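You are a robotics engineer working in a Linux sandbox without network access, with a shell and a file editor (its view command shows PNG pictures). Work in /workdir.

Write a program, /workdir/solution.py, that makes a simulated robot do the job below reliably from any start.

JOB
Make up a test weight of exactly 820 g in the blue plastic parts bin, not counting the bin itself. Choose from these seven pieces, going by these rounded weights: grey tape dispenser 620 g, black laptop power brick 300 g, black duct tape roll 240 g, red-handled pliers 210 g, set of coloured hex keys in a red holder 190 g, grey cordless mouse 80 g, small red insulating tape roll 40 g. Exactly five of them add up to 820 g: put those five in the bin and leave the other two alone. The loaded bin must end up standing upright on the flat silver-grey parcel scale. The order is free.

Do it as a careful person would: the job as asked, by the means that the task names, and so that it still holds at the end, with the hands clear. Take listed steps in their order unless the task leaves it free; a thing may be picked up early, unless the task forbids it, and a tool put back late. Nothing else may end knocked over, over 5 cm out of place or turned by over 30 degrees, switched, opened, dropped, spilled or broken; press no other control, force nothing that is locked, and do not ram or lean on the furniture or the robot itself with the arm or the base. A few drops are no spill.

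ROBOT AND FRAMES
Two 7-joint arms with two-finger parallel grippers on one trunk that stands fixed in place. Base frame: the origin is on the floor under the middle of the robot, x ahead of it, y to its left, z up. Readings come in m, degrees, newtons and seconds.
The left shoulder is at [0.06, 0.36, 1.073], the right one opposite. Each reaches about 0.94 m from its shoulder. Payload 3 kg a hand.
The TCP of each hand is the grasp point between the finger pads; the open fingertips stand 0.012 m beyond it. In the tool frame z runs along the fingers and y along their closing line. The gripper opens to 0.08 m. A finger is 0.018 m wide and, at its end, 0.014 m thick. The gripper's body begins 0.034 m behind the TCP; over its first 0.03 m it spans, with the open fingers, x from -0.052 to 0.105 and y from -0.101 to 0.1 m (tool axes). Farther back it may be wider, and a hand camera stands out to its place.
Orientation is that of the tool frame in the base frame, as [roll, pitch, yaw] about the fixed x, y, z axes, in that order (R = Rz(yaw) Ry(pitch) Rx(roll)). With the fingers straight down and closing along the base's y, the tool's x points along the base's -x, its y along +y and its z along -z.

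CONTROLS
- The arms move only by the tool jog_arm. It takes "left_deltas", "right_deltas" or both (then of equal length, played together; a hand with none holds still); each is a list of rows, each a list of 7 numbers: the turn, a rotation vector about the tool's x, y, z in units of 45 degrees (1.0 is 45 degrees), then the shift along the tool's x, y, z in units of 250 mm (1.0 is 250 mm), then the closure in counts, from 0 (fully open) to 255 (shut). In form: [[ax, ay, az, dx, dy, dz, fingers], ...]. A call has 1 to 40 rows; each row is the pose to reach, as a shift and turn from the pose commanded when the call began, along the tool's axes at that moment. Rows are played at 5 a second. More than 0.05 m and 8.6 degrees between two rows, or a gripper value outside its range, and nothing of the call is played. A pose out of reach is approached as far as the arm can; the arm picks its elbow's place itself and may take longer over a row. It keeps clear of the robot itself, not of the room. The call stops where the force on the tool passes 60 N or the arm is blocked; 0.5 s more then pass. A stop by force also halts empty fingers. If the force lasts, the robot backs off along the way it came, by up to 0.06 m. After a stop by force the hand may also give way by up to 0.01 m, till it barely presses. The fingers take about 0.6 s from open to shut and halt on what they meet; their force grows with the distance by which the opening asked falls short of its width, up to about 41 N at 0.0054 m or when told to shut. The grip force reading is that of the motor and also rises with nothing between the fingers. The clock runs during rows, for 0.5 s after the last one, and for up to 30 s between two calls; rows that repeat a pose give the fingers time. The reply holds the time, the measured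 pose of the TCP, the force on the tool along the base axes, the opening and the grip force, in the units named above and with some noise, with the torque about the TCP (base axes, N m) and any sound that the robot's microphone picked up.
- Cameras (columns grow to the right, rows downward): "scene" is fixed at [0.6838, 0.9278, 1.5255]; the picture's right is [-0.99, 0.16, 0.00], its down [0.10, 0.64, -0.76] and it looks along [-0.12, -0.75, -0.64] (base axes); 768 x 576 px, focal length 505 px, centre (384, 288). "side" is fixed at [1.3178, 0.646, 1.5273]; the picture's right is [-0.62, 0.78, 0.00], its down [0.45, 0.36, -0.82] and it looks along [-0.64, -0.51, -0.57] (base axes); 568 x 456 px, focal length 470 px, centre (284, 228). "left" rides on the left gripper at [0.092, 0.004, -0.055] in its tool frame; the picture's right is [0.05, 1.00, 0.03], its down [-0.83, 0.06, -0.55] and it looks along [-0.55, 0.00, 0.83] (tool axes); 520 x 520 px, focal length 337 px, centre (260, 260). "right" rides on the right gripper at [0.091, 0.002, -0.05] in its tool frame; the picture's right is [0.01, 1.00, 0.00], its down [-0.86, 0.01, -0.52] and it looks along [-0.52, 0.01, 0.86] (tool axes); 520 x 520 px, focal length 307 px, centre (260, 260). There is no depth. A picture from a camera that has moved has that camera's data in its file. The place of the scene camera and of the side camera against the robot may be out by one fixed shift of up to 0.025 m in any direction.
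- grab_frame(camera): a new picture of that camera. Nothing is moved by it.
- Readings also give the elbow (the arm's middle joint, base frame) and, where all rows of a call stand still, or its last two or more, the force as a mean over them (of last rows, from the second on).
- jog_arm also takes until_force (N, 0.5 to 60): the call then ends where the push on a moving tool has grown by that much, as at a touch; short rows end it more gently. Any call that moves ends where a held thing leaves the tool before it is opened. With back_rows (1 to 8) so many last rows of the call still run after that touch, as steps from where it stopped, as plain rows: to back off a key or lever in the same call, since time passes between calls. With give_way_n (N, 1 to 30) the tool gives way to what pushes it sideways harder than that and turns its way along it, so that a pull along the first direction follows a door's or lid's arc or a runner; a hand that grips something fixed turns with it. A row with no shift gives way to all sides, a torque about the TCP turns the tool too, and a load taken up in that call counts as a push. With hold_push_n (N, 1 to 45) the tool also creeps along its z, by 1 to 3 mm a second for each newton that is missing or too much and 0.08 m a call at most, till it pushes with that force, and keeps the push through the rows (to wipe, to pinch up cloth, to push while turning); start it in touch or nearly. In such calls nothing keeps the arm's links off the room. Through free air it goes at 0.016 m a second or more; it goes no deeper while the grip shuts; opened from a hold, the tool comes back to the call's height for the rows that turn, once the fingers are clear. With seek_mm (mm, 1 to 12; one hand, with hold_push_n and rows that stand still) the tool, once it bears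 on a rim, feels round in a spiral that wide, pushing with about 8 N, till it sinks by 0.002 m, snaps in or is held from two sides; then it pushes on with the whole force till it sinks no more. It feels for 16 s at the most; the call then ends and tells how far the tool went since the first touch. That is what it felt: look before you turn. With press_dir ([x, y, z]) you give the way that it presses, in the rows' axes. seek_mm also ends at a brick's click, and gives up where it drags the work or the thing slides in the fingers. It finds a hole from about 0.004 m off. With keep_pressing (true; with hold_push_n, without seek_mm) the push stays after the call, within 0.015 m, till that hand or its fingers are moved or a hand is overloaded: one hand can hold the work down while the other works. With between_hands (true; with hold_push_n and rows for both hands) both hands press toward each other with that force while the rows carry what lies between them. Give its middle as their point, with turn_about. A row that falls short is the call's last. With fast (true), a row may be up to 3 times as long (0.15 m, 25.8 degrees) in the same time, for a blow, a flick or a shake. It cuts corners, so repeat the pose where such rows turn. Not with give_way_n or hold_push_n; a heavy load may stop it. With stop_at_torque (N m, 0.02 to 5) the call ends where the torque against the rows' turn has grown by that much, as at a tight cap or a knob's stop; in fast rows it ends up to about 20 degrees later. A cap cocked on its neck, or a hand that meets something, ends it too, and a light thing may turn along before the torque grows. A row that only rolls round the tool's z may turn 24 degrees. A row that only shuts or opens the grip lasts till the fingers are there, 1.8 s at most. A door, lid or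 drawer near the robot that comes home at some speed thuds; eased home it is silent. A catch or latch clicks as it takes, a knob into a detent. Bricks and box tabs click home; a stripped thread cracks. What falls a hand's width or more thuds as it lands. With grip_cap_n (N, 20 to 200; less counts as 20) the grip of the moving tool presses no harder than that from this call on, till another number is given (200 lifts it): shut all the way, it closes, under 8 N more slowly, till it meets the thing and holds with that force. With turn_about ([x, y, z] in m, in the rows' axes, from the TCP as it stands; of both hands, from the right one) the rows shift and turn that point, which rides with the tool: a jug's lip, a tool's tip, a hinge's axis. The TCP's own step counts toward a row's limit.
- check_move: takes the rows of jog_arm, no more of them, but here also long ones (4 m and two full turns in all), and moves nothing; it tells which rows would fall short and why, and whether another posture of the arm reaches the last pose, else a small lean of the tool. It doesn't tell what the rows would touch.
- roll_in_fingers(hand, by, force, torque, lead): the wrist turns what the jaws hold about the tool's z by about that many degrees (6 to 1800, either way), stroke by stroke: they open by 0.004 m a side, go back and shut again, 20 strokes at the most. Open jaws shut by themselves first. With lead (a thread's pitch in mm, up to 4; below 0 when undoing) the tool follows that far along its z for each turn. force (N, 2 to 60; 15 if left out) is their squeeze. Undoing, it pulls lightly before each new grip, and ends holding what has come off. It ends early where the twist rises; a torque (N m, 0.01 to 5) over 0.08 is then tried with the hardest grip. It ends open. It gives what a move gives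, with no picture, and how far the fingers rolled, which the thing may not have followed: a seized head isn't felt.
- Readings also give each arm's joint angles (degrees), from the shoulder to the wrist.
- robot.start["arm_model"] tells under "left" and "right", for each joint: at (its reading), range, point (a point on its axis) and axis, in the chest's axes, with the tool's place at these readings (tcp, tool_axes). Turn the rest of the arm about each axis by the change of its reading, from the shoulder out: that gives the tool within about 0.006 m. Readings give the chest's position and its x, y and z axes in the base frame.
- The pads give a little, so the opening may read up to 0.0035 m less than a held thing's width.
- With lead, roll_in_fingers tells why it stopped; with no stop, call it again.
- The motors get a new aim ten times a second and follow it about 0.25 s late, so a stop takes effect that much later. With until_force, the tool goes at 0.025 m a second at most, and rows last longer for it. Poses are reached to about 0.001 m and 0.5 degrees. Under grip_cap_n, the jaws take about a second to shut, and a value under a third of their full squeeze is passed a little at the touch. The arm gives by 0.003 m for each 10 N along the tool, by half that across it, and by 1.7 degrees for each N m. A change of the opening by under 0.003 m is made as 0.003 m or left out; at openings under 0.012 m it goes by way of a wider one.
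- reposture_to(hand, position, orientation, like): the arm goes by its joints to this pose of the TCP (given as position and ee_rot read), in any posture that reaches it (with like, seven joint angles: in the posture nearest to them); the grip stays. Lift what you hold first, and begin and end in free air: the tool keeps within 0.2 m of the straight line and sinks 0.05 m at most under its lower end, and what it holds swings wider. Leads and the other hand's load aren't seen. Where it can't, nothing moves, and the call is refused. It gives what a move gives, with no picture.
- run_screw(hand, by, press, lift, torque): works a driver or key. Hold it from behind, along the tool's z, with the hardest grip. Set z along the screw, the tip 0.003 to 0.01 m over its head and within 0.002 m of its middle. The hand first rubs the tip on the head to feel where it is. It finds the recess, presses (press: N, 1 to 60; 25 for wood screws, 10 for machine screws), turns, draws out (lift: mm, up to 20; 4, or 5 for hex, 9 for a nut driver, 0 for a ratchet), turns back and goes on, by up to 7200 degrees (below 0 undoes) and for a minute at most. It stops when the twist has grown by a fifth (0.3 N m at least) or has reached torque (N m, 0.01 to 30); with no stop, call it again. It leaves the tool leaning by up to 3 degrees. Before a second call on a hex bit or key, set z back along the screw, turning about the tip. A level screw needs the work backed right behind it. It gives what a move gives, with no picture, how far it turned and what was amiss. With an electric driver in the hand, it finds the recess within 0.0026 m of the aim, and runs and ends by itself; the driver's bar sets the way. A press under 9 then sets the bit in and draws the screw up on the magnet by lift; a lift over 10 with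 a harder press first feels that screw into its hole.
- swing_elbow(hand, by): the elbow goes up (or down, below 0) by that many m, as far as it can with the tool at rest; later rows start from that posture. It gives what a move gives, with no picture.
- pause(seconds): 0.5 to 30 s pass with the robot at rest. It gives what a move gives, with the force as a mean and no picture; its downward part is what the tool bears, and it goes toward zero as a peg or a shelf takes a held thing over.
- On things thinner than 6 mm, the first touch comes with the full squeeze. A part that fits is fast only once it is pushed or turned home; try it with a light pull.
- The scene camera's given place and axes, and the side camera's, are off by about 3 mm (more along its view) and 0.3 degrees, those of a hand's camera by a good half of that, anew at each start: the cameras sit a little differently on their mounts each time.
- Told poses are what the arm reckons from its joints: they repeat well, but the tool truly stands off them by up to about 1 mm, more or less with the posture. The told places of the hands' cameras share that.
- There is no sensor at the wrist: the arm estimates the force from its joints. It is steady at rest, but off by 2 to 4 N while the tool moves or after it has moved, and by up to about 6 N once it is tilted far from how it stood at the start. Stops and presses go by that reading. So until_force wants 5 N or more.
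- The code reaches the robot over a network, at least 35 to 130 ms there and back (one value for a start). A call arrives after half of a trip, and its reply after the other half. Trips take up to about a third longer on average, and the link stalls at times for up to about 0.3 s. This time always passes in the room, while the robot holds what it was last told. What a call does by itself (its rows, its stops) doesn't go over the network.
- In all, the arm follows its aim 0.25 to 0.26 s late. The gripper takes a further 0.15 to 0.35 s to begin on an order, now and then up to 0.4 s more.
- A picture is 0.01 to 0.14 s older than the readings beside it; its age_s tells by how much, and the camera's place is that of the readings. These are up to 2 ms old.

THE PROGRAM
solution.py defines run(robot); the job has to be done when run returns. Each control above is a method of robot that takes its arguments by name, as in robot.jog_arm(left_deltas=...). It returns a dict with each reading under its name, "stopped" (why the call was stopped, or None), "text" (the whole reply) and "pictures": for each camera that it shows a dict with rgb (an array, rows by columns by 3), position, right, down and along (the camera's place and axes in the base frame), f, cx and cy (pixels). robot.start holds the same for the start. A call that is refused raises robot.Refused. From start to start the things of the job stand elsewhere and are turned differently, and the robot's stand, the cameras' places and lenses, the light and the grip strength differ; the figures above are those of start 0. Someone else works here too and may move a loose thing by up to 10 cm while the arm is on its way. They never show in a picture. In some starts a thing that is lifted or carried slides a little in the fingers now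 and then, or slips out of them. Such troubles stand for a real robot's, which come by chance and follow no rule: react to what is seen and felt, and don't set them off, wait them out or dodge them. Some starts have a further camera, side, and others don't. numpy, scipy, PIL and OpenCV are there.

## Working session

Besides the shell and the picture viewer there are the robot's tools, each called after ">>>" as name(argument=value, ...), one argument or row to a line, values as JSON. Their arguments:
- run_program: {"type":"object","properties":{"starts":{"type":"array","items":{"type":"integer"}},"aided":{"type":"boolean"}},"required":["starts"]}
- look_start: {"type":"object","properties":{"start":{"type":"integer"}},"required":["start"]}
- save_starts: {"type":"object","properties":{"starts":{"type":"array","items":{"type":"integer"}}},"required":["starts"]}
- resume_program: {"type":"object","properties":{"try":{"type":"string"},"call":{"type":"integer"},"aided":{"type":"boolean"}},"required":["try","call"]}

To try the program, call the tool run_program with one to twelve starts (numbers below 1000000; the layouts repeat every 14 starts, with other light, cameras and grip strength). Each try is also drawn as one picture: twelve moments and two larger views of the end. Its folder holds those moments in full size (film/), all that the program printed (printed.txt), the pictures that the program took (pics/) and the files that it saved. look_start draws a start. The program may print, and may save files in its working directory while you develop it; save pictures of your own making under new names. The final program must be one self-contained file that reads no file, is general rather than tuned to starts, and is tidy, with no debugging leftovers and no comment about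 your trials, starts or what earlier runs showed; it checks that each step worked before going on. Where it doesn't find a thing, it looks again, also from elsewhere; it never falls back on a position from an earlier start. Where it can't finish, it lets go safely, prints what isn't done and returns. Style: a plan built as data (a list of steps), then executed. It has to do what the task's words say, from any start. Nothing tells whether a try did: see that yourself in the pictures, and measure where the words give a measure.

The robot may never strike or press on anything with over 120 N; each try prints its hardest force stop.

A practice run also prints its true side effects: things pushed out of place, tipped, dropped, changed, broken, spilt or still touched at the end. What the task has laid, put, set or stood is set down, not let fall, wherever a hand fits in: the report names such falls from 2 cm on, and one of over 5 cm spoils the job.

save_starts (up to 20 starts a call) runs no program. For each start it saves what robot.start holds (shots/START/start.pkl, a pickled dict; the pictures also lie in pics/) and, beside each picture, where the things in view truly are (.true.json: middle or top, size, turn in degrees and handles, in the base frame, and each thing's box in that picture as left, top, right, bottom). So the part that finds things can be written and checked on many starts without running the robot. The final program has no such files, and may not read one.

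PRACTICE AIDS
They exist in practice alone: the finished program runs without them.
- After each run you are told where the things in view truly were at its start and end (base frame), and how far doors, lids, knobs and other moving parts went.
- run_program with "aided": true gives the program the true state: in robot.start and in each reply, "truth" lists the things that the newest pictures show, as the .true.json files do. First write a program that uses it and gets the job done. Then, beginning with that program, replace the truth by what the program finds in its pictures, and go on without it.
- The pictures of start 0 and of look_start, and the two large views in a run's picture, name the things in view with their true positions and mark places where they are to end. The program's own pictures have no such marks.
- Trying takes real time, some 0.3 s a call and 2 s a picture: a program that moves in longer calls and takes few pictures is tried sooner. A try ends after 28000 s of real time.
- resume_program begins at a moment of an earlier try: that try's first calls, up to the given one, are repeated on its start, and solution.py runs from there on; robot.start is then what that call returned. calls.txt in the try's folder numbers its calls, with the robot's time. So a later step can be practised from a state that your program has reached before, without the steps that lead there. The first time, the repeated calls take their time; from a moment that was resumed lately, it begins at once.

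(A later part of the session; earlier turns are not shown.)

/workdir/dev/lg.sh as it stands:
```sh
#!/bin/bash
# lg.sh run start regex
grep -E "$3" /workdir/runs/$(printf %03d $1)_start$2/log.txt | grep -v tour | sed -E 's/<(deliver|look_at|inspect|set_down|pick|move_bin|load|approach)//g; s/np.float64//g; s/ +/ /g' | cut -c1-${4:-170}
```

>>> run_program(
  starts=[102,103,106,101,112,113,114,116],
  aided=true,
)

```text
start 102: the program ran to its end; ended at 1059 s after 516 calls; force stops 0; side effects: none; picture: runs/022_start102/film.png
truly, at the start (base frame, m): laptop power brick middle [0.721, 0.437, 0.797], turned -120.0 degrees; parts bin middle [0.708, -0.223, 0.846], turned 2.0 degrees; hex key set middle [0.839, 0.051, 0.797], turned -104.0 degrees; pliers middle [0.716, 0.234, 0.791], turned -162.0 degrees; cordless mouse middle [0.708, 0.15, 0.801], turned -80.0 degrees; insulating tape middle [0.656, 0.029, 0.793], turned 19.0 degrees; parcel scale middle [0.737, -0.49, 0.792], turned -56.0 degrees; sixteen amp breaker lever middle [0.901, 0.384, 0.867], turned to -35.0 degrees (shut -35.0, open 35.0)
truly, at the end (base frame, m): laptop power brick middle [0.745, -0.475, 0.819], turned -147.0 degrees; parts bin middle [0.749, -0.483, 0.864], turned 34.0 degrees; hex key set middle [0.777, -0.538, 0.819], turned -146.0 degrees; pliers middle [0.738, -0.45, 0.865], turned 124.0 degrees; cordless mouse middle [0.741, -0.474, 0.85], turned -57.0 degrees; insulating tape middle [0.758, -0.549, 0.843], turned -24.0 degrees; parcel scale middle [0.737, -0.49, 0.792], turned -56.0 degrees; light bulb box middle [0.618, 0.675, 0.842], turned 19.0 degrees
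truly, parts that move: sixteen amp breaker lever turns from -35 (shut) to 35 (open) degrees: -35 at the start, -35 to -35 on the way, -35 at the end; parcel scale tare button slides from 0 (shut) to 2 (open) mm: -0 at the start, -0 to -0 on the way, -0 at the end
Trying to put the hex keys in the bin: it slipped out of the fingers.
Trying to put the mouse in the bin: it slipped out of the fingers.
Trying to put the mouse in the bin: the hand met something on its way down to the mouse.
Trying to put the mouse in the bin: it slipped out of the fingers.
The bin stands on the scale with the five pieces in it.

start 103: the program ran to its end; ended at 1258 s after 615 calls; force stops 0; side effects: none; picture: runs/022_start103/film.png
truly, at the start (base frame, m): laptop power brick middle [0.684, 0.465, 0.785], turned 0.0 degrees; parts bin middle [0.654, -0.197, 0.834], turned 107.0 degrees; hex key set middle [0.807, -0.01, 0.786], turned 107.0 degrees; pliers middle [0.705, 0.237, 0.779], turned 90.0 degrees; cordless mouse middle [0.78, 0.157, 0.79], turned 170.0 degrees; insulating tape middle [0.614, -0.061, 0.781], turned 72.0 degrees; parcel scale middle [0.734, -0.456, 0.781], turned 8.0 degrees
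truly, at the end (base frame, m): laptop power brick middle [0.723, -0.447, 0.807], turned -81.0 degrees; parts bin middle [0.729, -0.445, 0.852], turned 99.0 degrees; hex key set middle [0.788, -0.441, 0.808], turned 100.0 degrees; pliers middle [0.692, -0.443, 0.845], turned -168.0 degrees; cordless mouse middle [0.729, -0.456, 0.839], turned -173.0 degrees; insulating tape middle [0.794, -0.467, 0.831], turned 87.0 degrees; parcel scale middle [0.734, -0.456, 0.781], turned 8.0 degrees
truly, parts that move: sixteen amp breaker lever turns from -35 (shut) to 35 (open) degrees: -35 at the start, -35 to -35 on the way, -35 at the end; parcel scale tare button slides from 0 (shut) to 2 (open) mm: -0 at the start, -0 to -0 on the way, -0 at the end
Trying to put the power brick in the bin: it slipped out of the fingers.
Trying to put the hex keys in the bin: it slipped out of the fingers.
Trying to put the mouse in the bin: it slipped out of the fingers.
Trying to put the mouse in the bin: the fingers missed the mouse.
Trying to put the mouse in the bin: the fingers missed the mouse.
Trying to put the mouse in the bin: it slipped out of the fingers.
The bin stands on the scale with the five pieces in it.

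start 106: the program ran to its end; ended at 802 s after 381 calls; force stops 0; side effects: none; picture: runs/022_start106/film.png
truly, at the start (base frame, m): laptop power brick middle [0.719, 0.417, 0.784], turned -56.0 degrees; parts bin middle [0.675, -0.214, 0.833], turned -89.0 degrees; hex key set middle [0.682, 0.201, 0.784], turned -146.0 degrees; pliers middle [0.713, 0.314, 0.778], turned -16.0 degrees; cordless mouse middle [0.759, -0.025, 0.788], turned -126.0 degrees; insulating tape middle [0.603, 0.012, 0.78], turned -162.0 degrees; parcel scale middle [0.748, -0.448, 0.779], turned 0.0 degrees
truly, at the end (base frame, m): laptop power brick middle [0.742, -0.438, 0.806], turned -89.0 degrees; parts bin middle [0.749, -0.437, 0.851], turned 90.0 degrees; hex key set middle [0.81, -0.441, 0.806], turned -89.0 degrees; pliers middle [0.711, -0.43, 0.847], turned 180.0 degrees; cordless mouse middle [0.743, -0.438, 0.838], turned 179.0 degrees; insulating tape middle [0.811, -0.466, 0.83], turned -17.0 degrees; parcel scale middle [0.748, -0.448, 0.779], turned 0.0 degrees; light bulb box middle [0.635, 0.636, 0.829], turned 28.0 degrees
truly, parts that move: sixteen amp breaker lever turns from -35 (shut) to 35 (open) degrees: -35 at the start, -35 to -35 on the way, -35 at the end; parcel scale tare button slides from 0 (shut) to 2 (open) mm: -0 at the start, -0 to -0 on the way, -0 at the end
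Trying to put the insulating tape in the bin: it slipped out of the fingers.
Trying to put the pliers in the bin: it slipped out of the fingers.
The bin stands on the scale with the five pieces in it.

start 101: the program ran to its end; ended at 846 s after 408 calls; force stops 0; side effects: none; picture: runs/022_start101/film.png
truly, at the start (base frame, m): laptop power brick middle [0.698, 0.102, 0.785], turned -23.0 degrees; parts bin middle [0.639, -0.278, 0.833], turned -34.0 degrees; hex key set middle [0.785, 0.425, 0.785], turned -38.0 degrees; pliers middle [0.728, 0.232, 0.779], turned 165.0 degrees; cordless mouse middle [0.812, -0.005, 0.789], turned -108.0 degrees; insulating tape middle [0.61, -0.004, 0.78], turned 82.0 degrees; parcel scale middle [0.684, -0.561, 0.78], turned 165.0 degrees; sixteen amp breaker lever middle [0.902, 0.311, 0.855], turned to -35.0 degrees (shut -35.0, open 35.0); lid middle [0.653, 0.585, 0.981], turned -85.0 degrees; sixteen amp breaker middle [0.912, 0.311, 0.817], turned -3.0 degrees; breaker rail board middle [0.908, 0.251, 0.78], turned -3.0 degrees
truly, at the end (base frame, m): laptop power brick middle [0.675, -0.572, 0.807], turned -105.0 degrees; parts bin middle [0.681, -0.573, 0.851], turned 75.0 degrees; hex key set middle [0.739, -0.594, 0.807], turned -105.0 degrees; pliers middle [0.649, -0.557, 0.854], turned 165.0 degrees; cordless mouse middle [0.671, -0.575, 0.838], turned 161.0 degrees; insulating tape middle [0.732, -0.621, 0.83], turned 78.0 degrees; parcel scale middle [0.684, -0.561, 0.78], turned 165.0 degrees; lid middle [0.653, 0.585, 0.981], turned -85.0 degrees; water bottle middle [0.653, 0.585, 0.877], turned -85.0 degrees; parcel scale tare button middle [0.653, -0.464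, 0.79], slid to -0.0 (shut 0.0, open 0.002)
truly, parts that move: sixteen amp breaker lever turns from -35 (shut) to 35 (open) degrees: -35 at the start, -35 to -35 on the way, -35 at the end; parcel scale tare button slides from 0 (shut) to 2 (open) mm: -0 at the start, -0 to -0 on the way, -0 at the end
Trying to put the hex keys in the bin: it slipped out of the fingers.
Trying to put the pliers in the bin: it slipped out of the fingers.
The bin stands on the scale with the five pieces in it.

start 112: the program ran to its end; ended at 687 s after 309 calls; force stops 0; side effects: none; picture: runs/022_start112/film.png
truly, at the start (base frame, m): laptop power brick middle [0.651, 0.527, 0.797], turned 94.0 degrees; parts bin middle [0.703, -0.151, 0.846], turned 113.0 degrees; hex key set middle [0.692, 0.223, 0.798], turned 176.0 degrees; pliers middle [0.731, 0.37, 0.791], turned 67.0 degrees; cordless mouse middle [0.82, 0.117, 0.802], turned 42.0 degrees; insulating tape middle [0.681, 0.09, 0.793], turned -102.0 degrees; parcel scale middle [0.827, -0.428, 0.793], turned -172.0 degrees; lid middle [0.968, -0.161, 0.994], turned 15.0 degrees; parcel scale tare button middle [0.761, -0.351, 0.803], slid to -0.0 (shut 0.0, open 0.002)
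truly, at the end (base frame, m): laptop power brick middle [0.804, -0.457, 0.819], turned 122.0 degrees; parts bin middle [0.808, -0.453, 0.864], turned 122.0 degrees; hex key set middle [0.862, -0.427, 0.82], turned 123.0 degrees; pliers middle [0.765, -0.45, 0.844], turned -128.0 degrees; cordless mouse middle [0.815, -0.455, 0.851], turned 22.0 degrees; insulating tape middle [0.877, -0.449, 0.843], turned -120.0 degrees; parcel scale middle [0.827, -0.428, 0.793], turned -172.0 degrees
truly, parts that move: parcel scale tare button slides from 0 (shut) to 2 (open) mm: -0 at the start, -0 to -0 on the way, -0 at the end; sixteen amp breaker lever turns from -35 (shut) to 35 (open) degrees: -35 at the start, -35 to -35 on the way, -35 at the end
The bin stands on the scale with the five pieces in it.

start 113: the program ran to its end; ended at 663 s after 313 calls; force stops 0; side effects: none; picture: runs/022_start113/film.png
truly, at the start (base frame, m): laptop power brick middle [0.769, 0.183, 0.8], turned -157.0 degrees; parts bin middle [0.673, -0.136, 0.849], turned 104.0 degrees; hex key set middle [0.648, 0.246, 0.8], turned 29.0 degrees; pliers middle [0.662, 0.326, 0.794], turned 8.0 degrees; cordless mouse middle [0.686, 0.59, 0.804], turned -20.0 degrees; insulating tape middle [0.624, 0.095, 0.796], turned 70.0 degrees; parcel scale middle [0.775, -0.369, 0.795], turned -136.0 degrees; lid middle [0.541, 0.439, 0.996], turned -81.0 degrees; water bottle middle [0.541, 0.439, 0.893], turned -81.0 degrees; parcel scale tare button middle [0.676, -0.346, 0.805], slid to -0.0 (shut 0.0, open 0.002); sixteen amp breaker lever middle [0.757, 0.464, 0.87], turned to -35.0 degrees (shut -35.0, open 35.0)
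truly, at the end (base frame, m): laptop power brick middle [0.779, -0.382, 0.822], turned 133.0 degrees; parts bin middle [0.783, -0.376, 0.867], turned 134.0 degrees; hex key set middle [0.829, -0.338, 0.822], turned -47.0 degrees; pliers middle [0.741, -0.384, 0.847], turned -113.0 degrees; cordless mouse middle [0.788, -0.373, 0.854], turned 42.0 degrees; insulating tape middle [0.851, -0.356, 0.846], turned 105.0 degrees; parcel scale middle [0.775, -0.369, 0.795], turned -136.0 degrees; lid middle [0.541, 0.439, 0.996], turned -81.0 degrees; water bottle middle [0.541, 0.439, 0.893], turned -81.0 degrees; sixteen amp breaker lever middle [0.757, 0.464, 0.87], turned to -35.0 degrees (shut -35.0, open 35.0); parcel scale tare button middle [0.676, -0.346, 0.805], slid to -0.0 (shut 0.0, open 0.002)
truly, parts that move: parcel scale tare button slides from 0 (shut) to 2 (open) mm: -0 at the start, -0 to -0 on the way, -0 at the end; sixteen amp breaker lever turns from -35 (shut) to 35 (open) degrees: -35 at the start, -35 to -35 on the way, -35 at the end
The bin stands on the scale with the five pieces in it.

start 114: the program ran to its end; ended at 648 s after 298 calls; force stops 0; side effects: none; picture: runs/022_start114/film.png
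truly, at the start (base frame, m): laptop power brick middle [0.696, 0.188, 0.789], turned -148.0 degrees; parts bin middle [0.708, -0.162, 0.837], turned 2.0 degrees; hex key set middle [0.816, 0.076, 0.789], turned 31.0 degrees; pliers middle [0.709, 0.292, 0.783], turned 3.0 degrees; cordless mouse middle [0.773, 0.486, 0.793], turned 2.0 degrees; insulating tape middle [0.654, 0.047, 0.784], turned -31.0 degrees; parcel scale middle [0.663, -0.484, 0.784], turned -88.0 degrees
truly, at the end (base frame, m): laptop power brick middle [0.677, -0.466, 0.811], turned -177.0 degrees; parts bin middle [0.677, -0.471, 0.855], turned 3.0 degrees; hex key set middle [0.675, -0.532, 0.811], turned 3.0 degrees; pliers middle [0.683, -0.435, 0.852], turned 94.0 degrees; cordless mouse middle [0.672, -0.462, 0.842], turned -86.0 degrees; insulating tape middle [0.642, -0.536, 0.834], turned -108.0 degrees; parcel scale middle [0.663, -0.484, 0.784], turned -88.0 degrees; lid middle [0.647, 0.684, 0.985], turned -26.0 degrees; parcel scale tare button middle [0.58, -0.543, 0.794], slid to -0.0 (shut 0.0, open 0.002); water bottle middle [0.647, 0.684, 0.881], turned -26.0 degrees
truly, parts that move: sixteen amp breaker lever turns from -35 (shut) to 35 (open) degrees: -35 at the start, -35 to -35 on the way, -35 at the end; parcel scale tare button slides from 0 (shut) to 2 (open) mm: -0 at the start, -0 to -0 on the way, -0 at the end
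The bin stands on the scale with the five pieces in it.

start 116: the program ran to its end; ended at 887 s after 408 calls; force stops 0; side effects: none; picture: runs/022_start116/film.png
truly, at the start (base frame, m): laptop power brick middle [0.721, 0.437, 0.797], turned -120.0 degrees; parts bin middle [0.708, -0.223, 0.846], turned 2.0 degrees; hex key set middle [0.839, 0.051, 0.797], turned -104.0 degrees; pliers middle [0.716, 0.234, 0.791], turned -162.0 degrees; cordless mouse middle [0.708, 0.15, 0.801], turned -80.0 degrees; insulating tape middle [0.656, 0.029, 0.793], turned 19.0 degrees; parcel scale middle [0.737, -0.49, 0.792], turned -56.0 degrees
truly, at the end (base frame, m): laptop power brick middle [0.747, -0.477, 0.819], turned -137.0 degrees; parts bin middle [0.749, -0.481, 0.864], turned 42.0 degrees; hex key set middle [0.786, -0.53, 0.819], turned -137.0 degrees; pliers middle [0.731, -0.45, 0.866], turned 132.0 degrees; cordless mouse middle [0.74, -0.475, 0.85], turned 130.0 degrees; insulating tape middle [0.767, -0.549, 0.843], turned -19.0 degrees; parcel scale middle [0.737, -0.49, 0.792], turned -56.0 degrees; light bulb box middle [0.617, 0.675, 0.842], turned 19.0 degrees
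truly, parts that move: sixteen amp breaker lever turns from -35 (shut) to 35 (open) degrees: -35 at the start, -35 to -35 on the way, -35 at the end; parcel scale tare button slides from 0 (shut) to 2 (open) mm: -0 at the start, -0 to -0 on the way, -0 at the end
Trying to put the pliers in the bin: it slipped out of the fingers.
Trying to put the pliers in the bin: it slipped out of the fingers.
The bin stands on the scale with the five pieces in it.
```

```bash
cd /workdir/dev; cp main.py main_v3.py; cp job.py job_v3.py; for s in 102 103; do ./lg.sh 22 $s '>>>.*mouse|## (propped|grasp|inspect) mouse|pick<load mouse|approach<load mouse true' 150 | sed -E 's/ E[0-9]+ J \[[^]]*\]?//' | head -34; echo; done;  ./lg.sh 22 116 '>>>|(pick|lift|travel<deliver).* pliers|grasp pliers' 190 | sed -E 's/ E[0-9]+ J \[[^]]*\]?//'
```

```text
 ## inspect mouse at [0.707 0.151 0.783] 10 err [-1.4 0.9 0.4] 0 1.532
 ## grasp mouse 0.514 left [0. 0. 0.017] [-0. 0. 22.] 0.065 (array([ 0.68 , -0.096]), -150)
262 pic#80 l approach mouse true in tool [23.9, -1.0, -54.3] yaw 0 tilt 0 at [0.708, 0.15, 0.801] -80.0
263 t569 l pick mouse [706.8, 150.5, 801.2] F [-0.8, -1.2, 0.4] gap 0.065 0.0 
264 t571 l pick mouse [706.9, 150.7, 801.2] F [-0.8, -1.1, 0.4] gap 0.0554 23.3 
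265 pic#81 l pick mouse true in tool [1.9, -1.1, 0.5] yaw -1 tilt 0 at [0.709, 0.15, 0.801] -80.0
>>> Trying to put the mouse in the bin: it slipped out of the fingers.
 ## propped mouse at [0.71 0.156 0.783] 4 err [-2.9 1.2 0.4] 2 1.402 14.93
 ## inspect mouse at [0.711 0.155 0.783] 4 err [-1.9 0.1 0.4] 2 1.666
 ## grasp mouse 1.203 left [0. 0. 0.027] [12. 0. 0.] 0.07 (array([ 0.68 , -0.096]), -150)
310 pic#98 l approach mouse true in tool [7.9, 8.7, -67.6] yaw -14 tilt 0 at [0.713, 0.155, 0.801] -88.0
311 t662 l pick mouse [713.1, 161.6, 819.1] F [0.6, -1.8, 0.7] gap 0.07 0.0 STOP stopped in row 13 (left hand): the
312 t663 l pick mouse [712.8, 161.8, 818.0] F [0.5, -1.9, 0.9] gap 0.0697 0.1 STOP stopped in row 4 (left hand): th
>>> Trying to put the mouse in the bin: the hand met something on its way down to the mouse.
 ## inspect mouse at [0.71 0.157 0.783] 3 err [-2.8 1.6 0.4] 1 1.541
 ## grasp mouse 1.106 left [0. 0. 0.017] [12. 0. 22.] 0.07 (array([ 0.68 , -0.128]), 180)
361 pic#115 l approach mouse true in tool [24.7, -3.1, -54.4] yaw -13 tilt 0 at [0.713, 0.155, 0.801] -88.0
362 t756 l pick mouse [710.2, 156.2, 806.4] F [1.1, -2.3, -0.7] gap 0.07 0.2 STOP stopped in row 13 (left hand): th
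363 t757 l pick mouse [710.5, 156.3, 801.7] F [0.2, -1.6, 1.2] gap 0.07 0.0 
364 t759 l pick mouse [710.6, 156.4, 801.7] F [0.2, -1.6, 1.4] gap 0.0585 23.0 
365 pic#116 l pick mouse true in tool [2.1, -2.0, 0.1] yaw -12 tilt 0 at [0.713, 0.155, 0.801] -87.0
>>> Trying to put the mouse in the bin: it slipped out of the fingers.
 ## inspect mouse at [0.708 0.147 0.783] 7 err [-2.2 1.1 0.4] 1 1.505
 ## grasp mouse 0.426 left [0. 0. 0.015] [-0. 0. 0.] 0.073 (array([ 0.68 , -0.096]), 0)
415 pic#134 l approach mouse true in tool [1.8, -1.6, -57.9] yaw -1 tilt 0 at [0.71, 0.146, 0.801] -84.0
416 t854 l pick mouse [707.1, 147.3, 797.6] F [0.5, -0.8, 0.8] gap 0.0728 0.0 
417 t856 l pick mouse [707.1, 147.3, 797.6] F [0.7, -0.4, 0.9] gap 0.0568 23.3 
418 pic#135 l pick mouse true in tool [2.7, -1.6, 3.4] yaw -1 tilt 0 at [0.71, 0.146, 0.801] -84.0
 ## inspect mouse at [ 0.68 -0.095 0.783] -1 err [-3. 0.7 0.4] -1 1.566
 ## grasp mouse 0.005 right [-0.008 0. 0.018] [-0. 0. 22.] 0.073 None
435 pic#139 r approach mouse true in tool [32.2, -0.7, -51.8] yaw 1 tilt 0 at [0.683, -0.096, 0.801] -90.0
436 t894 r pick mouse [672.3, -95.1, 801.1] F [0.8, -1.7, 0.9] gap 0.0731 0.0 
437 t896 r pick mouse [672.2, -95.3, 801.4] F [0.6, -1.4, 0.3] gap 0.0563 23.5 
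438 pic#140 r pick mouse true in tool [9.2, 0.5, 3.2] yaw 1 tilt 0 at [0.682, -0.095, 0.801] -90.0

 ## inspect mouse at [0.778 0.16 0.772] 79 err [-1.6 3.1 0.3] 179 1.355
 ## grasp mouse 0.735 left [0. 0. 0.017] [-168. 0. -14.] 0.07 (array([0.68 , 0.032]), 120)
312 pic#102 l approach mouse true in tool [-11.3, 1.9, -58.1] yaw -11 tilt 0 at [0.78, 0.157, 0.79] 170.0
313 t641 l pick mouse [778.6, 160.4, 789.2] F [-0.6, 1.8, 0.9] gap 0.07 0.1 
314 t643 l pick mouse [778.7, 159.6, 790.5] F [-0.9, 0.9, 2.1] gap 0.0568 33.6 
315 pic#103 l pick mouse true in tool [2.4, -0.8, -1.1] yaw -8 tilt 1 at [0.778, 0.157, 0.79] 173.0
>>> Trying to put the mouse in the bin: it slipped out of the fingers.
 ## propped mouse at [0.75 0.154 0.773] 97 err [-5.8 3.6 1.3] 179 1.423 20.833
 ## inspect mouse at [0.75 0.152 0.773] 97 err [-5.6 1.6 1.3] 179 1.602
 ## grasp mouse 0.473 left [0. 0. 0.033] [180. 0. -22.] 0.073 (array([ 0.744, -0.064]), 120)
360 pic#121 l approach mouse true in tool [-23.6, 20.3, -67.2] yaw -3 tilt 0 at [0.756, 0.15, 0.79] -172.0
361 t737 l pick mouse [762.2, 151.5, 804.0] F [0.0, 2.2, -0.9] gap 0.073 0.1 
362 t739 l pick mouse [765.9, 151.6, 814.5] F [2.6, 1.5, 12.4] gap 0.0 25.7 
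363 pic#122 l pick mouse true in tool [-12.3, -16.9, -29.8] yaw -9 tilt 0 at [0.739, 0.15, 0.79] -178.0
364 t741 l pick mouse [765.8, 151.6, 814.3] F [-0.9, 1.8, -1.5] gap 0.0731 0.0 
>>> Trying to put the mouse in the bin: the fingers missed the mouse.
 ## propped mouse at [0.735 0.153 0.773] 93 err [-4.5 3.1 1.3] -179 1.387 21.803
 ## inspect mouse at [0.735 0.153 0.773] 93 err [-4.5 3.1 1.3] -179 1.633
 ## grasp mouse 0.457 left [0. 0. 0.033] [180. 0. -22.] 0.073 (array([ 0.744, -0.064]), 120)
412 pic#139 l approach mouse true in tool [-20.1, 20.3, -68.2] yaw -5 tilt 0 at [0.739, 0.15, 0.79] -178.0
413 t846 l pick mouse [746.6, 150.3, 804.8] F [0.0, 2.8, -1.4] gap 0.073 0.0 
414 t848 l pick mouse [749.7, 150.3, 814.2] F [2.4, 1.3, 16.2] gap 0.0 26.2 
415 pic#140 l pick mouse true in tool [-9.5, -16.4, -30.7] yaw -12 tilt 0 at [0.723, 0.149, 0.79] 175.0
416 t850 l pick mouse [749.5, 150.4, 813.9] F [-0.2, 1.4, -0.8] gap 0.0732 0.0 
>>> Trying to put the mouse in the bin: the fingers missed the mouse.
 ## propped mouse at [0.721 0.152 0.772] 84 err [-1.3 3.1 0.3] 179 1.266 0.0
 ## inspect mouse at [0.72 0.151 0.772] 84 err [-1.6 1.9 0.3] 179 1.445
 ## grasp mouse 1.255 left [0. 0. 0.017] [-156. 0. -14.] 0.078 (array([0.68 , 0.032]), 120)
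463 pic#157 l approach mouse true in tool [-12.4, 1.2, -57.6] yaw -23 tilt 0 at [0.722, 0.149, 0.79] 175.0
464 t952 l pick mouse [720.5, 151.2, 788.8] F [-0.5, 1.9, 1.8] gap 0.08 0.0 
465 t954 l pick mouse [721.4, 150.1, 792.0] F [-0.7, 1.8, 4.1] gap 0.0551 35.2 
466 pic#158 l pick mouse true in tool [-1.4, -0.1, -1.7] yaw -7 tilt 0 at [0.721, 0.151, 0.79] -169.0
 ## inspect mouse at [0.677 0.032 0.772] 136 err [-2.2 0.5 0.3] 179 1.573
 ## inspect mouse at [0.677 0.032 0.772] 136 err [-2. 0.3 0.3] 179 1.547

 ## grasp pliers 0.348 left [-0.005 0. 0.015] [180. 0. 0.] 0.062 (array([ 0.68 , -0.064]), 90)
290 t639 l pick pliers [721.3, 226.7, 798.2] F [1.3, -2.0, 1.2] gap 0.062 0.2 
291 t641 l pick pliers [721.1, 226.3, 798.2] F [1.1, -1.6, 0.9] gap 0.0491 36.0 
292 pic#81 l pick pliers true in tool [-3.0, 7.0, -7.2] yaw 180 tilt 1 at [0.716, 0.232, 0.791] -162.0
293 t642 l lift pliers [721.1, 226.3, 828.0] F [1.9, -1.7, -0.6] gap 0.0491 35.9 
294 pic#82 l lift pliers true in tool [-3.0, 7.0, -7.0] yaw 180 tilt 1 at [0.716, 0.232, 0.821] -162.0
295 t646 l travel pliers [684.1, -31.5, 827.7] F [1.7, -1.6, 1.0] gap 0.0392 0.1 STOP stopped in row 16 (left hand): the held 
>>> Trying to put the pliers in the bin: it slipped out of the fingers.
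 ## grasp pliers 0.01 right [-0.066 0. 0.016] [ -0. 0. -20.] 0.07 None
339 t740 r pick pliers [722.3, -38.6, 798.7] F [1.8, -1.3, 2.8] gap 0.07 0.1 
340 t742 r pick pliers [722.4, -38.7, 798.7] F [2.2, -1.3, 2.2] gap 0.0545 36.6 
341 pic#100 r pick pliers true in tool [58.4, -6.1, -29.3] yaw 1 tilt 1 at [0.694, 0.02, 0.791] 122.0
342 t744 r lift<put_in pliers [699.3, -2.6, 890.5] F [3.5, 0.3, 0.4] gap 0.0 23.4 STOP stopped in row 9 (right hand): the held 
>>> Trying to put the pliers in the bin: it slipped out of the fingers.
 ## grasp pliers 0.011 right [-0.066 0. 0.016] [ -0. 0. -20.] 0.07 None
390 t846 r pick pliers [721.5, -43.5, 799.1] F [3.2, 0.1, 1.6] gap 0.07 0.0 
391 t848 r pick pliers [721.6, -43.6, 798.5] F [2.4, -0.2, 1.5] gap 0.0543 36.0 
392 pic#118 r pick pliers true in tool [58.3, -6.9, -29.3] yaw 1 tilt 1 at [0.686, 0.011, 0.791] 130.0
393 t851 r lift<put_in pliers [671.7, 18.5, 917.5] F [2.2, 0.0, -2.7] gap 0.0543 36.0 
394 t852 r lift<put_in pliers [671.9, 18.1, 947.9] F [3.3, 0.9, -3.5] gap 0.0543 36.1 
395 pic#119 r lift<put_in pliers true in tool [58.3, -6.8, -29.7] yaw 1 tilt 54 at [0.658, 0.046, 0.89] 130.0
396 t858 r travel<put_in pliers [733.2, -461.5, 1097.9] F [2.7, 1.2, -2.1] gap 0.0545 36.3 
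397 t859 r travel<put_in pliers [732.3, -461.3, 1099.7] F [2.4, 1.8, -3.1] gap 0.0543 36.3 
>>> The bin stands on the scale with the five pieces in it.
```

```bash
cd /workdir/dev && ls && wc -l main.py job.py harness.py && cat build.sh && cat ed.py && sed -n 1,420p main.py
```

```text
build.sh
c1.py
c2.py
c3.py
data.py
e1.py
e2.py
e3.py
e4.py
e5.py
e6.py
e7.py
e8.py
ed.py
fit.py
geo.py
harness.py
jb.py
job.py
job0.py
job_v1.py
job_v2.py
job_v3.py
lg.sh
lib0.py
main.py
main_v1.py
main_v2.py
main_v3.py
mont.py
p1.py
pv.py
t1.py
t2.py
t3.py
t4.py
t5.py
t6.py
t7.py
tr.py
u1.py
u2.py
u3.py
u4.py
u5.py
v1.py
vis.py
vw.py
w1.py
w2.py
w3.py
w4.py
w5.py
w6.py
x1.py
x2.py
x3.py
x4.py
x5.py
x6.py
x7.py
x8.py
x9.py
y1.py
y2.py
y3.py
y4.py
y5.py
y6.py
y7.py
y8.py
y9.py
z1.py
  684 main.py
  635 job.py
   59 harness.py
 1378 total
#!/bin/bash
cd /workdir/dev
if [ "$1" = final ]; then cat main.py job.py | grep -v 'DBG(' > ../solution.py; else cat main.py job.py harness.py > ../solution.py; fi
python3 -m py_compile ../solution.py && rm -rf ../__pycache__; wc -l ../solution.py
class F:
    def __init__(s,f): s.f=f; s.t=open(f).read()
    def sub(s,old,new,n=1):
        assert s.t.count(old)==n,(old,s.t.count(old)); s.t=s.t.replace(old,new)
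    def between(s,a,b,new):
        i=s.t.index(a); k=s.t.index(b,i); s.t=s.t[:i]+new+s.t[k:]
    def save(s): open(s.f,'w').write(s.t)
m=F('/workdir/dev/main.py'); j=F('/workdir/dev/job.py'); h=F('/workdir/dev/harness.py')
def save(): m.save(); j.save(); h.save()
"""Makes up an 820 g test weight in the blue parts bin and leaves the bin on the parcel scale.

The empty bin is stood on the scale first.  Each piece is then brought within reach of the
arm beside the scale, which lowers it into a place of its own in the bin.  Things are found
by fitting their shapes to the colours in the pictures of the hand cameras.
"""
import copy
import itertools
from collections import namedtuple

import cv2
import numpy as np
from scipy import ndimage
from scipy.spatial.transform import Rotation

inv, norm = np.linalg.inv, np.linalg.norm


class Trouble(Exception):
    """Something did not go as planned."""


class Slip(Trouble):
    """What was held has left the fingers."""


# ---------------------------------------------------------------- geometry

def pose(x=0.0, y=0.0, z=0.0, yaw=0.0, roll=0.0, pitch=0.0):
    """A 4 x 4 frame from a position (m) and turns about z, then x, then y (degrees)."""
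    frame = np.eye(4)
    frame[:3, 3] = x, y, z
    for angle, axis in ((yaw, 2), (roll, 0), (pitch, 1)):
        if angle:
            frame[:3, :3] = frame[:3, :3] @ cv2.Rodrigues(np.radians(angle) * np.eye(3)[axis])[0]
    return frame


DOWN = np.diag([-1.0, 1.0, -1.0, 1.0])  # the tool with its fingers down and its camera towards -x


def up(frame, height):
    return pose(z=height) @ frame


def apply(frame, points):
    return points @ frame[:3, :3].T + frame[:3, 3]


def wrap(angle):
    return (angle + 180) % 360 - 180


def heading(frame):
    return np.degrees(np.arctan2(frame[1, 0] - frame[0, 1], frame[0, 0] + frame[1, 1]))


def apart(a, b):
    """How far two frames differ, counting a turn by what it does 5 cm from the middle."""
    return norm((a - b)[:3, 3]) + .05 * norm((a - b)[:3, 0])


def ramp(value, zero, one):
    return np.clip((value - zero) / (one - zero), 0, 1)


def box(xs, ys, zs):
    return np.array(list(itertools.product(xs, ys, zs)), float)


def rounded(half_x, half_y, radius, zs):
    """The corners of an upright prism over a rectangle with round corners."""
    angle = np.radians(np.arange(7.5, 360, 15))
    way = np.c_[np.cos(angle), np.sin(angle)]
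    outline = radius * way + np.sign(way) * [half_x - radius, half_y - radius]
    return np.array([[x, y, z] for x, y in outline for z in zs])


def both_sides(points):
    return [points, points * [1, -1, 1]]


def fill(image, outline, value):
    """Paints the convex hull of points given in pixels."""
    cv2.fillConvexPoly(image, cv2.convexHull(np.int32(16 * outline)), value, shift=4)


def climb(score, steps, rounds):
    """Pattern search, starting from zero, for the values with the highest score."""
    values = np.zeros(len(steps))
    best = score(values)
    moves = [move for move in np.diag(steps) if move.any()]
    for size in .5 ** np.arange(rounds):
        for _ in range(8):
            before = best
            for move in moves:
                for trial in (values + size * move, values - size * move):
                    result = score(trial)
                    if result > best:
                        best, values = result, trial
                        break
            if best == before:
                break
    return values


# ------------------------------------------------------------------ things
# A thing's frame lies in the middle of its underside.  The pieces are longest along x, the
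# pliers' jaws point to +x, the bin's low front to +y and the scale's display to -y.

def pliers_parts(spread):
    hinge = pose(.045) @ pose(yaw=-spread / 2) @ pose(-.045)
    rings = [apply(hinge, np.vstack([box([x], (y - r, y + r), (.005, .011)), box([x], (y - r / 2, y + r / 2), (.002, .014))]))
             for x, y, r in ((-.087, .0205, .006), (-.05, .0208, .0065), (-.02, .0185, .0072),
                             (.007, .015, .0085), (.017, .0125, .0065))]
    jaws = np.vstack([box([x], (-y, y), (.004, .012)) for x, y in ((.033, .011), (.07, .0125), (.088, .006))])
    return [("grey", jaws)] + [("red", part) for pair in zip(rings, rings[1:]) for part in both_sides(np.vstack(pair))]


def keys_parts():
    cheek = np.vstack([box((-.0525, .0525), (.013, .018), (.004, .024)), box((-.049, .049), (.013, .018), (0, .028))])
    keys = [(None, box((-.046, .046), (-.0125, .0125), [.022])), ("motley", box((-.016, .016), (-.012, .012), [.024]))]
    return [("red", part) for part in both_sides(cheek)] + keys


# What the cameras see of each thing: convex parts with their colours, painted in this order.
SHAPES = {
    "bin": [("blue", rounded(.075, .1175, .006, (0, .066))),
            ("blue", box((-.072, .072), (-.1175, -.107), (0, .125))),
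            ("blue", box((-.075, -.072), (-.115, .1175), (0, .125))),
            ("blue", box((.072, .075), (-.115, .1175), (0, .125)))],
    "scale": [("silver", rounded(.085, .11, .015, (.015, .018)))],
    "brick": [("black", rounded(.066, .025, .005, (.023, .027)))],
    "tape": [("red", rounded(.031, .031, .031, (0, .019))), (None, rounded(.019, .019, .019, [.019]))],
    "pliers": pliers_parts(0),
    "keys": keys_parts(),
    "mouse": [("slate", np.vstack([rounded(.055, .012, .012, (.006, .013)), rounded(.05, .028, .028, (.006, .013)),
                                   rounded(.042, .022, .022, [.024]), rounded(.022, .01, .01, [.034])]))],
    "brick on edge": [("black", rounded(.067, .0135, .005, (.017, .051)))],
    "keys on edge": [("red", rounded(.0525, .014, .004, (.031, .036)))],
    "tape on edge": [("red", apply(pose(z=.031, pitch=angle), box((-.007, .007), (-.0095, .0095), (.02, .0305))))
                     for angle in range(-120, 121, 24)],
    "pliers ajar": pliers_parts(11),
    "pliers open": pliers_parts(22),
}
TITLES = {"bin": "parts bin", "scale": "parcel scale", "brick": "power brick", "tape": "insulating tape",
          "pliers": "pliers", "keys": "hex keys", "mouse": "mouse"}
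# How well a shape must stand out in a close view to be believed.
CONVINCING = {"bin": .35, "scale": .35, "brick": .45, "tape": .45, "pliers": .45, "keys": .3, "mouse": .47,
              "brick on edge": .5, "keys on edge": .5, "tape on edge": .5, "pliers ajar": .48, "pliers open": .48}
PLATE = .018                          # height of the scale
BUTTON = np.array([.0544, -.086, 0])  # its tare button, which has to stay untouched
JAW_TIP = pose(.0875)                 # the pliers are tilted about this point


def tilted(angle):
    return JAW_TIP @ pose(pitch=angle) @ inv(JAW_TIP)


# patch: its main colour, and how many square cm of it show from above; turns: the yaws at which it looks
# the same; pinches: (x, yaw, width) of the ways to pick it up; holds, width: the grips with which the hand fits
# into the bin; slot: where the piece is let go there; tilts: how far it is tilted up there, and on the way.
# The mouse goes on the brick and the tape on the keys.  The pliers, too long to go in flat, lean on the mouse.
Piece = namedtuple("Piece", "patch turns pinches holds width slot tilts", defaults=[(0, 0)])
PIECES = {
    "brick": Piece(("black", 58), (0, 180), [(x, 0, .052) for x in (0, -.018, .018, -.035, .035)],
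                   [pose(-.033, 0, .024, pitch=25)], .052, pose(0, -.006, .008)),
    "keys": Piece(("red", 14), (0, 180), [(x, 0, .036) for x in (0, -.015, .015, -.03, .03)],
                  [pose(-.027, 0, .024, pitch=25)], .036, pose(-.005, .062, .012, roll=11)),
    "mouse": Piece(("grey", 44), (0, 180), [(0, 0, .057)],
                   [pose(-.008, 0, .0175, pitch=22)], .057, pose(-.005, -.008, .036)),
    "tape": Piece(("red", 18), range(0, 360, 20), [(0, 0, .062)],
                  [pose(0, 0, .0175, pitch=pitch) for pitch in (16, 0)], .062, pose(-.032, .061, .043)),
    "pliers": Piece(("red", 30), (0,), [(-.005, 0, .046), (-.025, 0, .051), (.045, 0, .023)],
                    [pose(-.066, 0, .016, pitch=-20), pose(-.066, 0, .016, 180, pitch=30)], .054,
                    pose(0, -.0145, .004, -90), (35, 55)),
}
LOADING_ORDER = list(PIECES)
PIECES["brick on edge"] = PIECES["brick"]._replace(
    patch=("black", 34), pinches=[(0, 0, .028)], holds=[pose(-.025, 0, .04, pitch=15)], width=.028)
PIECES["keys on edge"] = PIECES["keys"]._replace(
    pinches=[(x, 0, .028) for x in (0, -.025, .025)], holds=[pose(-.027, 0, .028, pitch=22)], width=.028)
PIECES["tape on edge"] = PIECES["tape"]._replace(
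    patch=("red", 10), turns=(0, 180), pinches=[(0, 0, .019), (0, 90, .062)],
    holds=[pose(0, 0, .048, pitch=10)], width=.019, slot=pose(-.032, .061, .034))
PIECES["pliers ajar"] = PIECES["pliers"]._replace(pinches=[(-.005, 0, .056)], width=.075)
PIECES["pliers open"] = PIECES["pliers"]._replace(pinches=[(.002, 0, .063)], width=.097)


def kind(name):
    """The thing that a name stands for, whichever face it lies on."""
    return name.split()[0]


def title(name):
    return TITLES[kind(name)]


def corners(name):
    return np.vstack([points for _, points in SHAPES[name]])


def envelope(name):
    """Points whose hull holds all of a thing, with a little to spare."""
    points = corners(name) + .002 * np.sign(corners(name))
    return np.vstack([points, points * [1, 1, 0]])


def underside(name):
    """Points spread over the footprint of a thing."""
    x, y, _ = abs(corners(name)).max(0)
    return box(np.linspace(-x, x, 9), np.linspace(-y, y, 9), [0])


def finger_parts(gap):
    """What the fingers hide from the hand's camera, as convex parts in the tool frame."""
    inner = gap / 2
    tip = box((-.011, .011), (inner - .001, inner + .016), (-.012, .013))
    link = np.vstack([box((-.012, .012), (inner, inner + .017), [-.004]),
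                      box((-.012, .012), (inner + .008, inner + .03), (-.02, -.04))])
    return both_sides(tip) + both_sides(link) + [box((-.02, .021), (-.1, .1), (-.033, -.05))]


FINGER = np.vstack([box((-.009, 0, .009), (0, .007, .014), (.012, -.004)), box((-.01, 0, .01), [.026], [-.017])])
HAND = np.vstack([box((-.02, 0, .02), np.linspace(-.101, .101, 21), (-.034, -.07, -.105)),
                  box((-.052, -.035), (-.017, 0, .017), (-.04, -.078)),
                  rounded(.05, .05, .05, (-.11, -.16, -.21))[::2]]
                 + [box([x], (-.015, 0, .015), [z]) for x, z in ((.05, -.078), (.076, -.06), (.1, -.044), (.113, -.065))])


def finger_points(gap):
    return np.vstack(both_sides(FINGER + [0, gap / 2, 0]))


# ------------------------------------------------------------------ seeing

CELL = .004
ZONE = np.dstack(np.mgrid[.36:1.08:CELL, -.8:.88:CELL])  # the part of the room that is mapped
LIKELY_HEIGHT = .78                                      # middle of the range in which a bench top is sought
TALLEST = .22                                            # height allowed for tall things, whose top may be clear


def level(height):
    return np.dstack([ZONE, np.full(ZONE.shape[:2], height)])


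class View:
    """A picture of a hand camera, with a map of where it shows each colour."""

    def __init__(self, picture, tool, gap):
        self.eye = np.array(picture["position"], float)
        self.axes = np.array([picture[axis] for axis in ("right", "down", "along")])
        self.focal = picture["f"]
        self.centre = np.array([picture["cx"], picture["cy"]]) - .5
        self.tool, self.gap = tool, gap
        log = np.log(cv2.GaussianBlur(np.float32(picture["rgb"]), (0, 0), .8) + 2)
        self.chroma = log[..., [0, 2]] - log[..., [1]]
        self.light = log[..., 1].copy()
        self.open = np.ones_like(self.light)
        for part in finger_parts(gap):
            fill(self.open, self.project(apply(tool, part)), 0)
        self.maps, self.contrasts = {}, {}

    def project(self, points):
        ray = (points - self.eye) @ self.axes.T
        return self.centre + self.focal * ray[..., :2] / np.maximum(ray[..., 2:], .005)

    def sample(self, image, points):
        pixels = np.float32(self.project(points))
        return cv2.remap(image, pixels[..., 0], pixels[..., 1], cv2.INTER_LINEAR)

    def hiding(self, name, frame):
        """The same view without the part that a thing covers."""
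        view = copy.copy(self)
        view.open, view.contrasts = self.open.copy(), {}
        fill(view.open, self.project(apply(frame, envelope(name))), 0)
        return view

    def classify(self, neutral, wood):
        """Fills in the colour maps, given how this camera renders grey and the table's wood."""
        u, v = np.moveaxis(self.chroma - np.float32(neutral), -1, 0)
        wood_u, wood_v = map(float, wood - neutral)
        size = (wood_u ** 2 + wood_v ** 2) ** .5
        along, across = (u * wood_u + v * wood_v) / size ** 2, abs(u * wood_v - v * wood_u) / size
        light = self.light - float(np.percentile(self.light[self.open > 0], 70))
        dark, bright = ramp(light, -.7, -1.3), ramp(light, .05, .3)
        red = ramp(u + .35 * v - max(wood_u + .35 * wood_v, .1), .15, .45) * ramp(self.light + u, 2.6, 3.1)
        blue = ramp(v - u, .1, .4)
        woody = ramp(along, .3, .7) * ramp(across - .12 * along, .25, .1) * (1 - red)
        plain = ramp(along, .75, .3) * ramp(across, .35, .2) * ramp(v - u, .5, .25) * (1 - red)
        maps = {
            "wood": woody,
            "red": red,
            "blue": np.maximum(blue, .4 * (1 - woody)),
            "black": np.maximum(plain * ramp(light, -.1, -.6), dark * ramp(along, 1.1, .7) * (1 - red) * (1 - blue)),
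            "grey": plain * (1 - .4 * dark),
            "slate": plain * (1 - .4 * dark - .45 * bright),
            "silver": plain * (1 - .6 * dark - .3 * bright),
            "motley": 1 - .7 * np.maximum(woody, red),
        }
        self.chroma, self.maps = None, {colour: np.uint8(255 * found + .5) for colour, found in maps.items()}

    def shows(self, colour, window=np.s_[:]):
        """Where the picture shows a colour, from 0 to 1."""
        return self.maps[colour][window] / np.float32(255)

    def contrast(self, colour):
        """Evidence for a colour, stressed near the edges of its patches."""
        if colour not in self.contrasts:
            evidence = (2 * self.shows(colour) - 1) * self.open
            around = cv2.GaussianBlur(evidence, (0, 0), 7) / (cv2.GaussianBlur(self.open, (0, 0), 7) + 1e-3)
            self.contrasts[colour] = evidence - .7 * around * self.open
        return self.contrasts[colour]

    def grain(self):
        """The fine pattern of the bare table."""
        bare = cv2.erode(np.float32(self.shows("wood") * self.open > .5), np.ones((9, 9)))
        detail = cv2.GaussianBlur(self.light, (0, 0), 1.2) - cv2.GaussianBlur(self.light, (0, 0), 3)
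        return np.clip(detail, -.02, .02) * bare

    def paint(self, shape, frame, border=1):
        """The window of the picture in which a shape would show, and a mask there for each colour."""
        outlines = [self.project(apply(frame, points)) for _, points in shape]
        size = self.open.shape[::-1]
        low = np.clip(np.vstack(outlines).min(0) - border, 0, size).astype(int)
        high = np.clip(np.vstack(outlines).max(0) + border + 1, 0, size).astype(int)
        labels = np.zeros((high - low)[::-1], np.uint8)
        colours = [None] + sorted({colour for colour, _ in shape if colour})
        if labels.size:
            for (colour, _), outline in zip(shape, outlines):
                fill(labels, outline - low, colours.index(colour))
        return np.s_[low[1]:high[1], low[0]:high[0]], {colour: labels == k for k, colour in enumerate(colours) if k}

    def score(self, shape, frame):
        window, masks = self.paint(shape, frame)
        return sum(self.contrast(colour)[window][mask].sum() for colour, mask in masks.items())

    def agreement(self, shape, frame):
        """How well a shape stands out at a pose (1 at best), and on how many pixels that rests."""
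        window, masks = self.paint(shape, frame, border=24)
        seen = self.open[window] > 0
        if not seen.any():
            return 0.0, 0
        rim = int(np.clip(.008 * self.focal / norm(frame[:3, 3] - self.eye), 2, 22))
        brush = np.ones((2 * rim + 1, 2 * rim + 1))
        marks, pixels = [], 0
        for colour, mask in masks.items():
            inside = mask & seen
            edge = (cv2.erode(np.uint8(mask), brush) < mask) & seen
            around = (cv2.dilate(np.uint8(mask), brush) > mask) & seen
            if min(edge.sum(), around.sum()) >= 20:
                found = self.shows(colour, window)
                marks.append(min(found[inside].mean(), found[edge].mean()) - found[around].mean())
                pixels += inside.sum()
        return (np.mean(marks), pixels) if marks else (0.0, 0)


def palette(views):
    """How a camera renders grey (its own fingers) and the wood of the table."""
    links = []
    for view in views:
        patch = box([.008], view.gap / 2 + np.array([.006, .016]), (-.01, -.018))
        window, masks = view.paint([("grey", part) for part in both_sides(patch)], view.tool)
        links.append(np.dstack([view.chroma, view.light])[window][masks["grey"]])
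    links = np.vstack(links)
    neutral = np.median(links[links[:, 2] >= np.median(links[:, 2]), :2], axis=0)
    top = level(LIKELY_HEIGHT)[ZONE[:, 0, 0] > .58]
    seen = np.vstack([view.sample(view.chroma, top)[view.sample(view.open, top) == 1] for view in views]) - neutral
    warm = seen[seen[:, 0] - seen[:, 1] > .16]
    count, us, vs = np.histogram2d(*warm.T, [np.arange(-.3, .8, .01), np.arange(-2, .3, .01)])
    i, j = np.unravel_index(ndimage.gaussian_filter(count, 4).argmax(), count.shape)
    return neutral, neutral + [us[i], vs[j]]


def grain_match(views):
    """A function that tells how well the views' grain coincides, by table height and camera offset."""
    grains = [view.grain() for view in views]

    def match(height, offset=np.zeros(3)):
        layers = np.array([view.sample(grain, level(height) - view.tool[:3, :3] @ offset)
                           for view, grain in zip(views, grains)])
        return (layers.sum(0) ** 2).sum() / ((layers ** 2).sum() + 1e-9)
    return match


def table_height(views):
    match = grain_match(views)
    rough = max(LIKELY_HEIGHT + np.arange(-.07, .071, .005), key=match)
    return rough + climb(lambda change: match(rough + change[0]), [.002], 3)[0]


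def camera_offset(views, ground):
    """How far a hand's camera sits from its told place, in the tool frame."""
    match = grain_match(views)
    return climb(lambda offset: match(ground, offset) - 1300 * offset @ offset, [.0015] * 3, 3)


def from_above(views, colour, height):
    """The views' mean evidence for a colour on a level plane."""
    points = level(height)
    total, weights = 0, 1e-3
    for view in views:
        ray = view.eye - points
        weight = ray[..., 2] ** 2 / (ray ** 2).sum(-1) ** 2
        total = total + weight * view.sample(view.shows(colour) * view.open, points)
        weights = weights + weight * view.sample(view.open, points)
    return np.float32(total / weights)


def table_top(views, ground):
    """The cells of the zone that belong to the table: the hull of its larger bare patches."""
    bare = from_above(views, "wood", ground) > .2 + 6 * from_above(views, "grey", ground)
    patches, _ = ndimage.label(ndimage.binary_opening(bare, iterations=2))
    large = (patches > 0) & (np.bincount(patches.ravel())[patches] > 200)
    if not large.any():
        raise Trouble("the table is not to be seen")
    top = np.zeros(patches.shape, np.uint8)
    fill(top, np.argwhere(large)[:, ::-1], 1)
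    return top > 0
```

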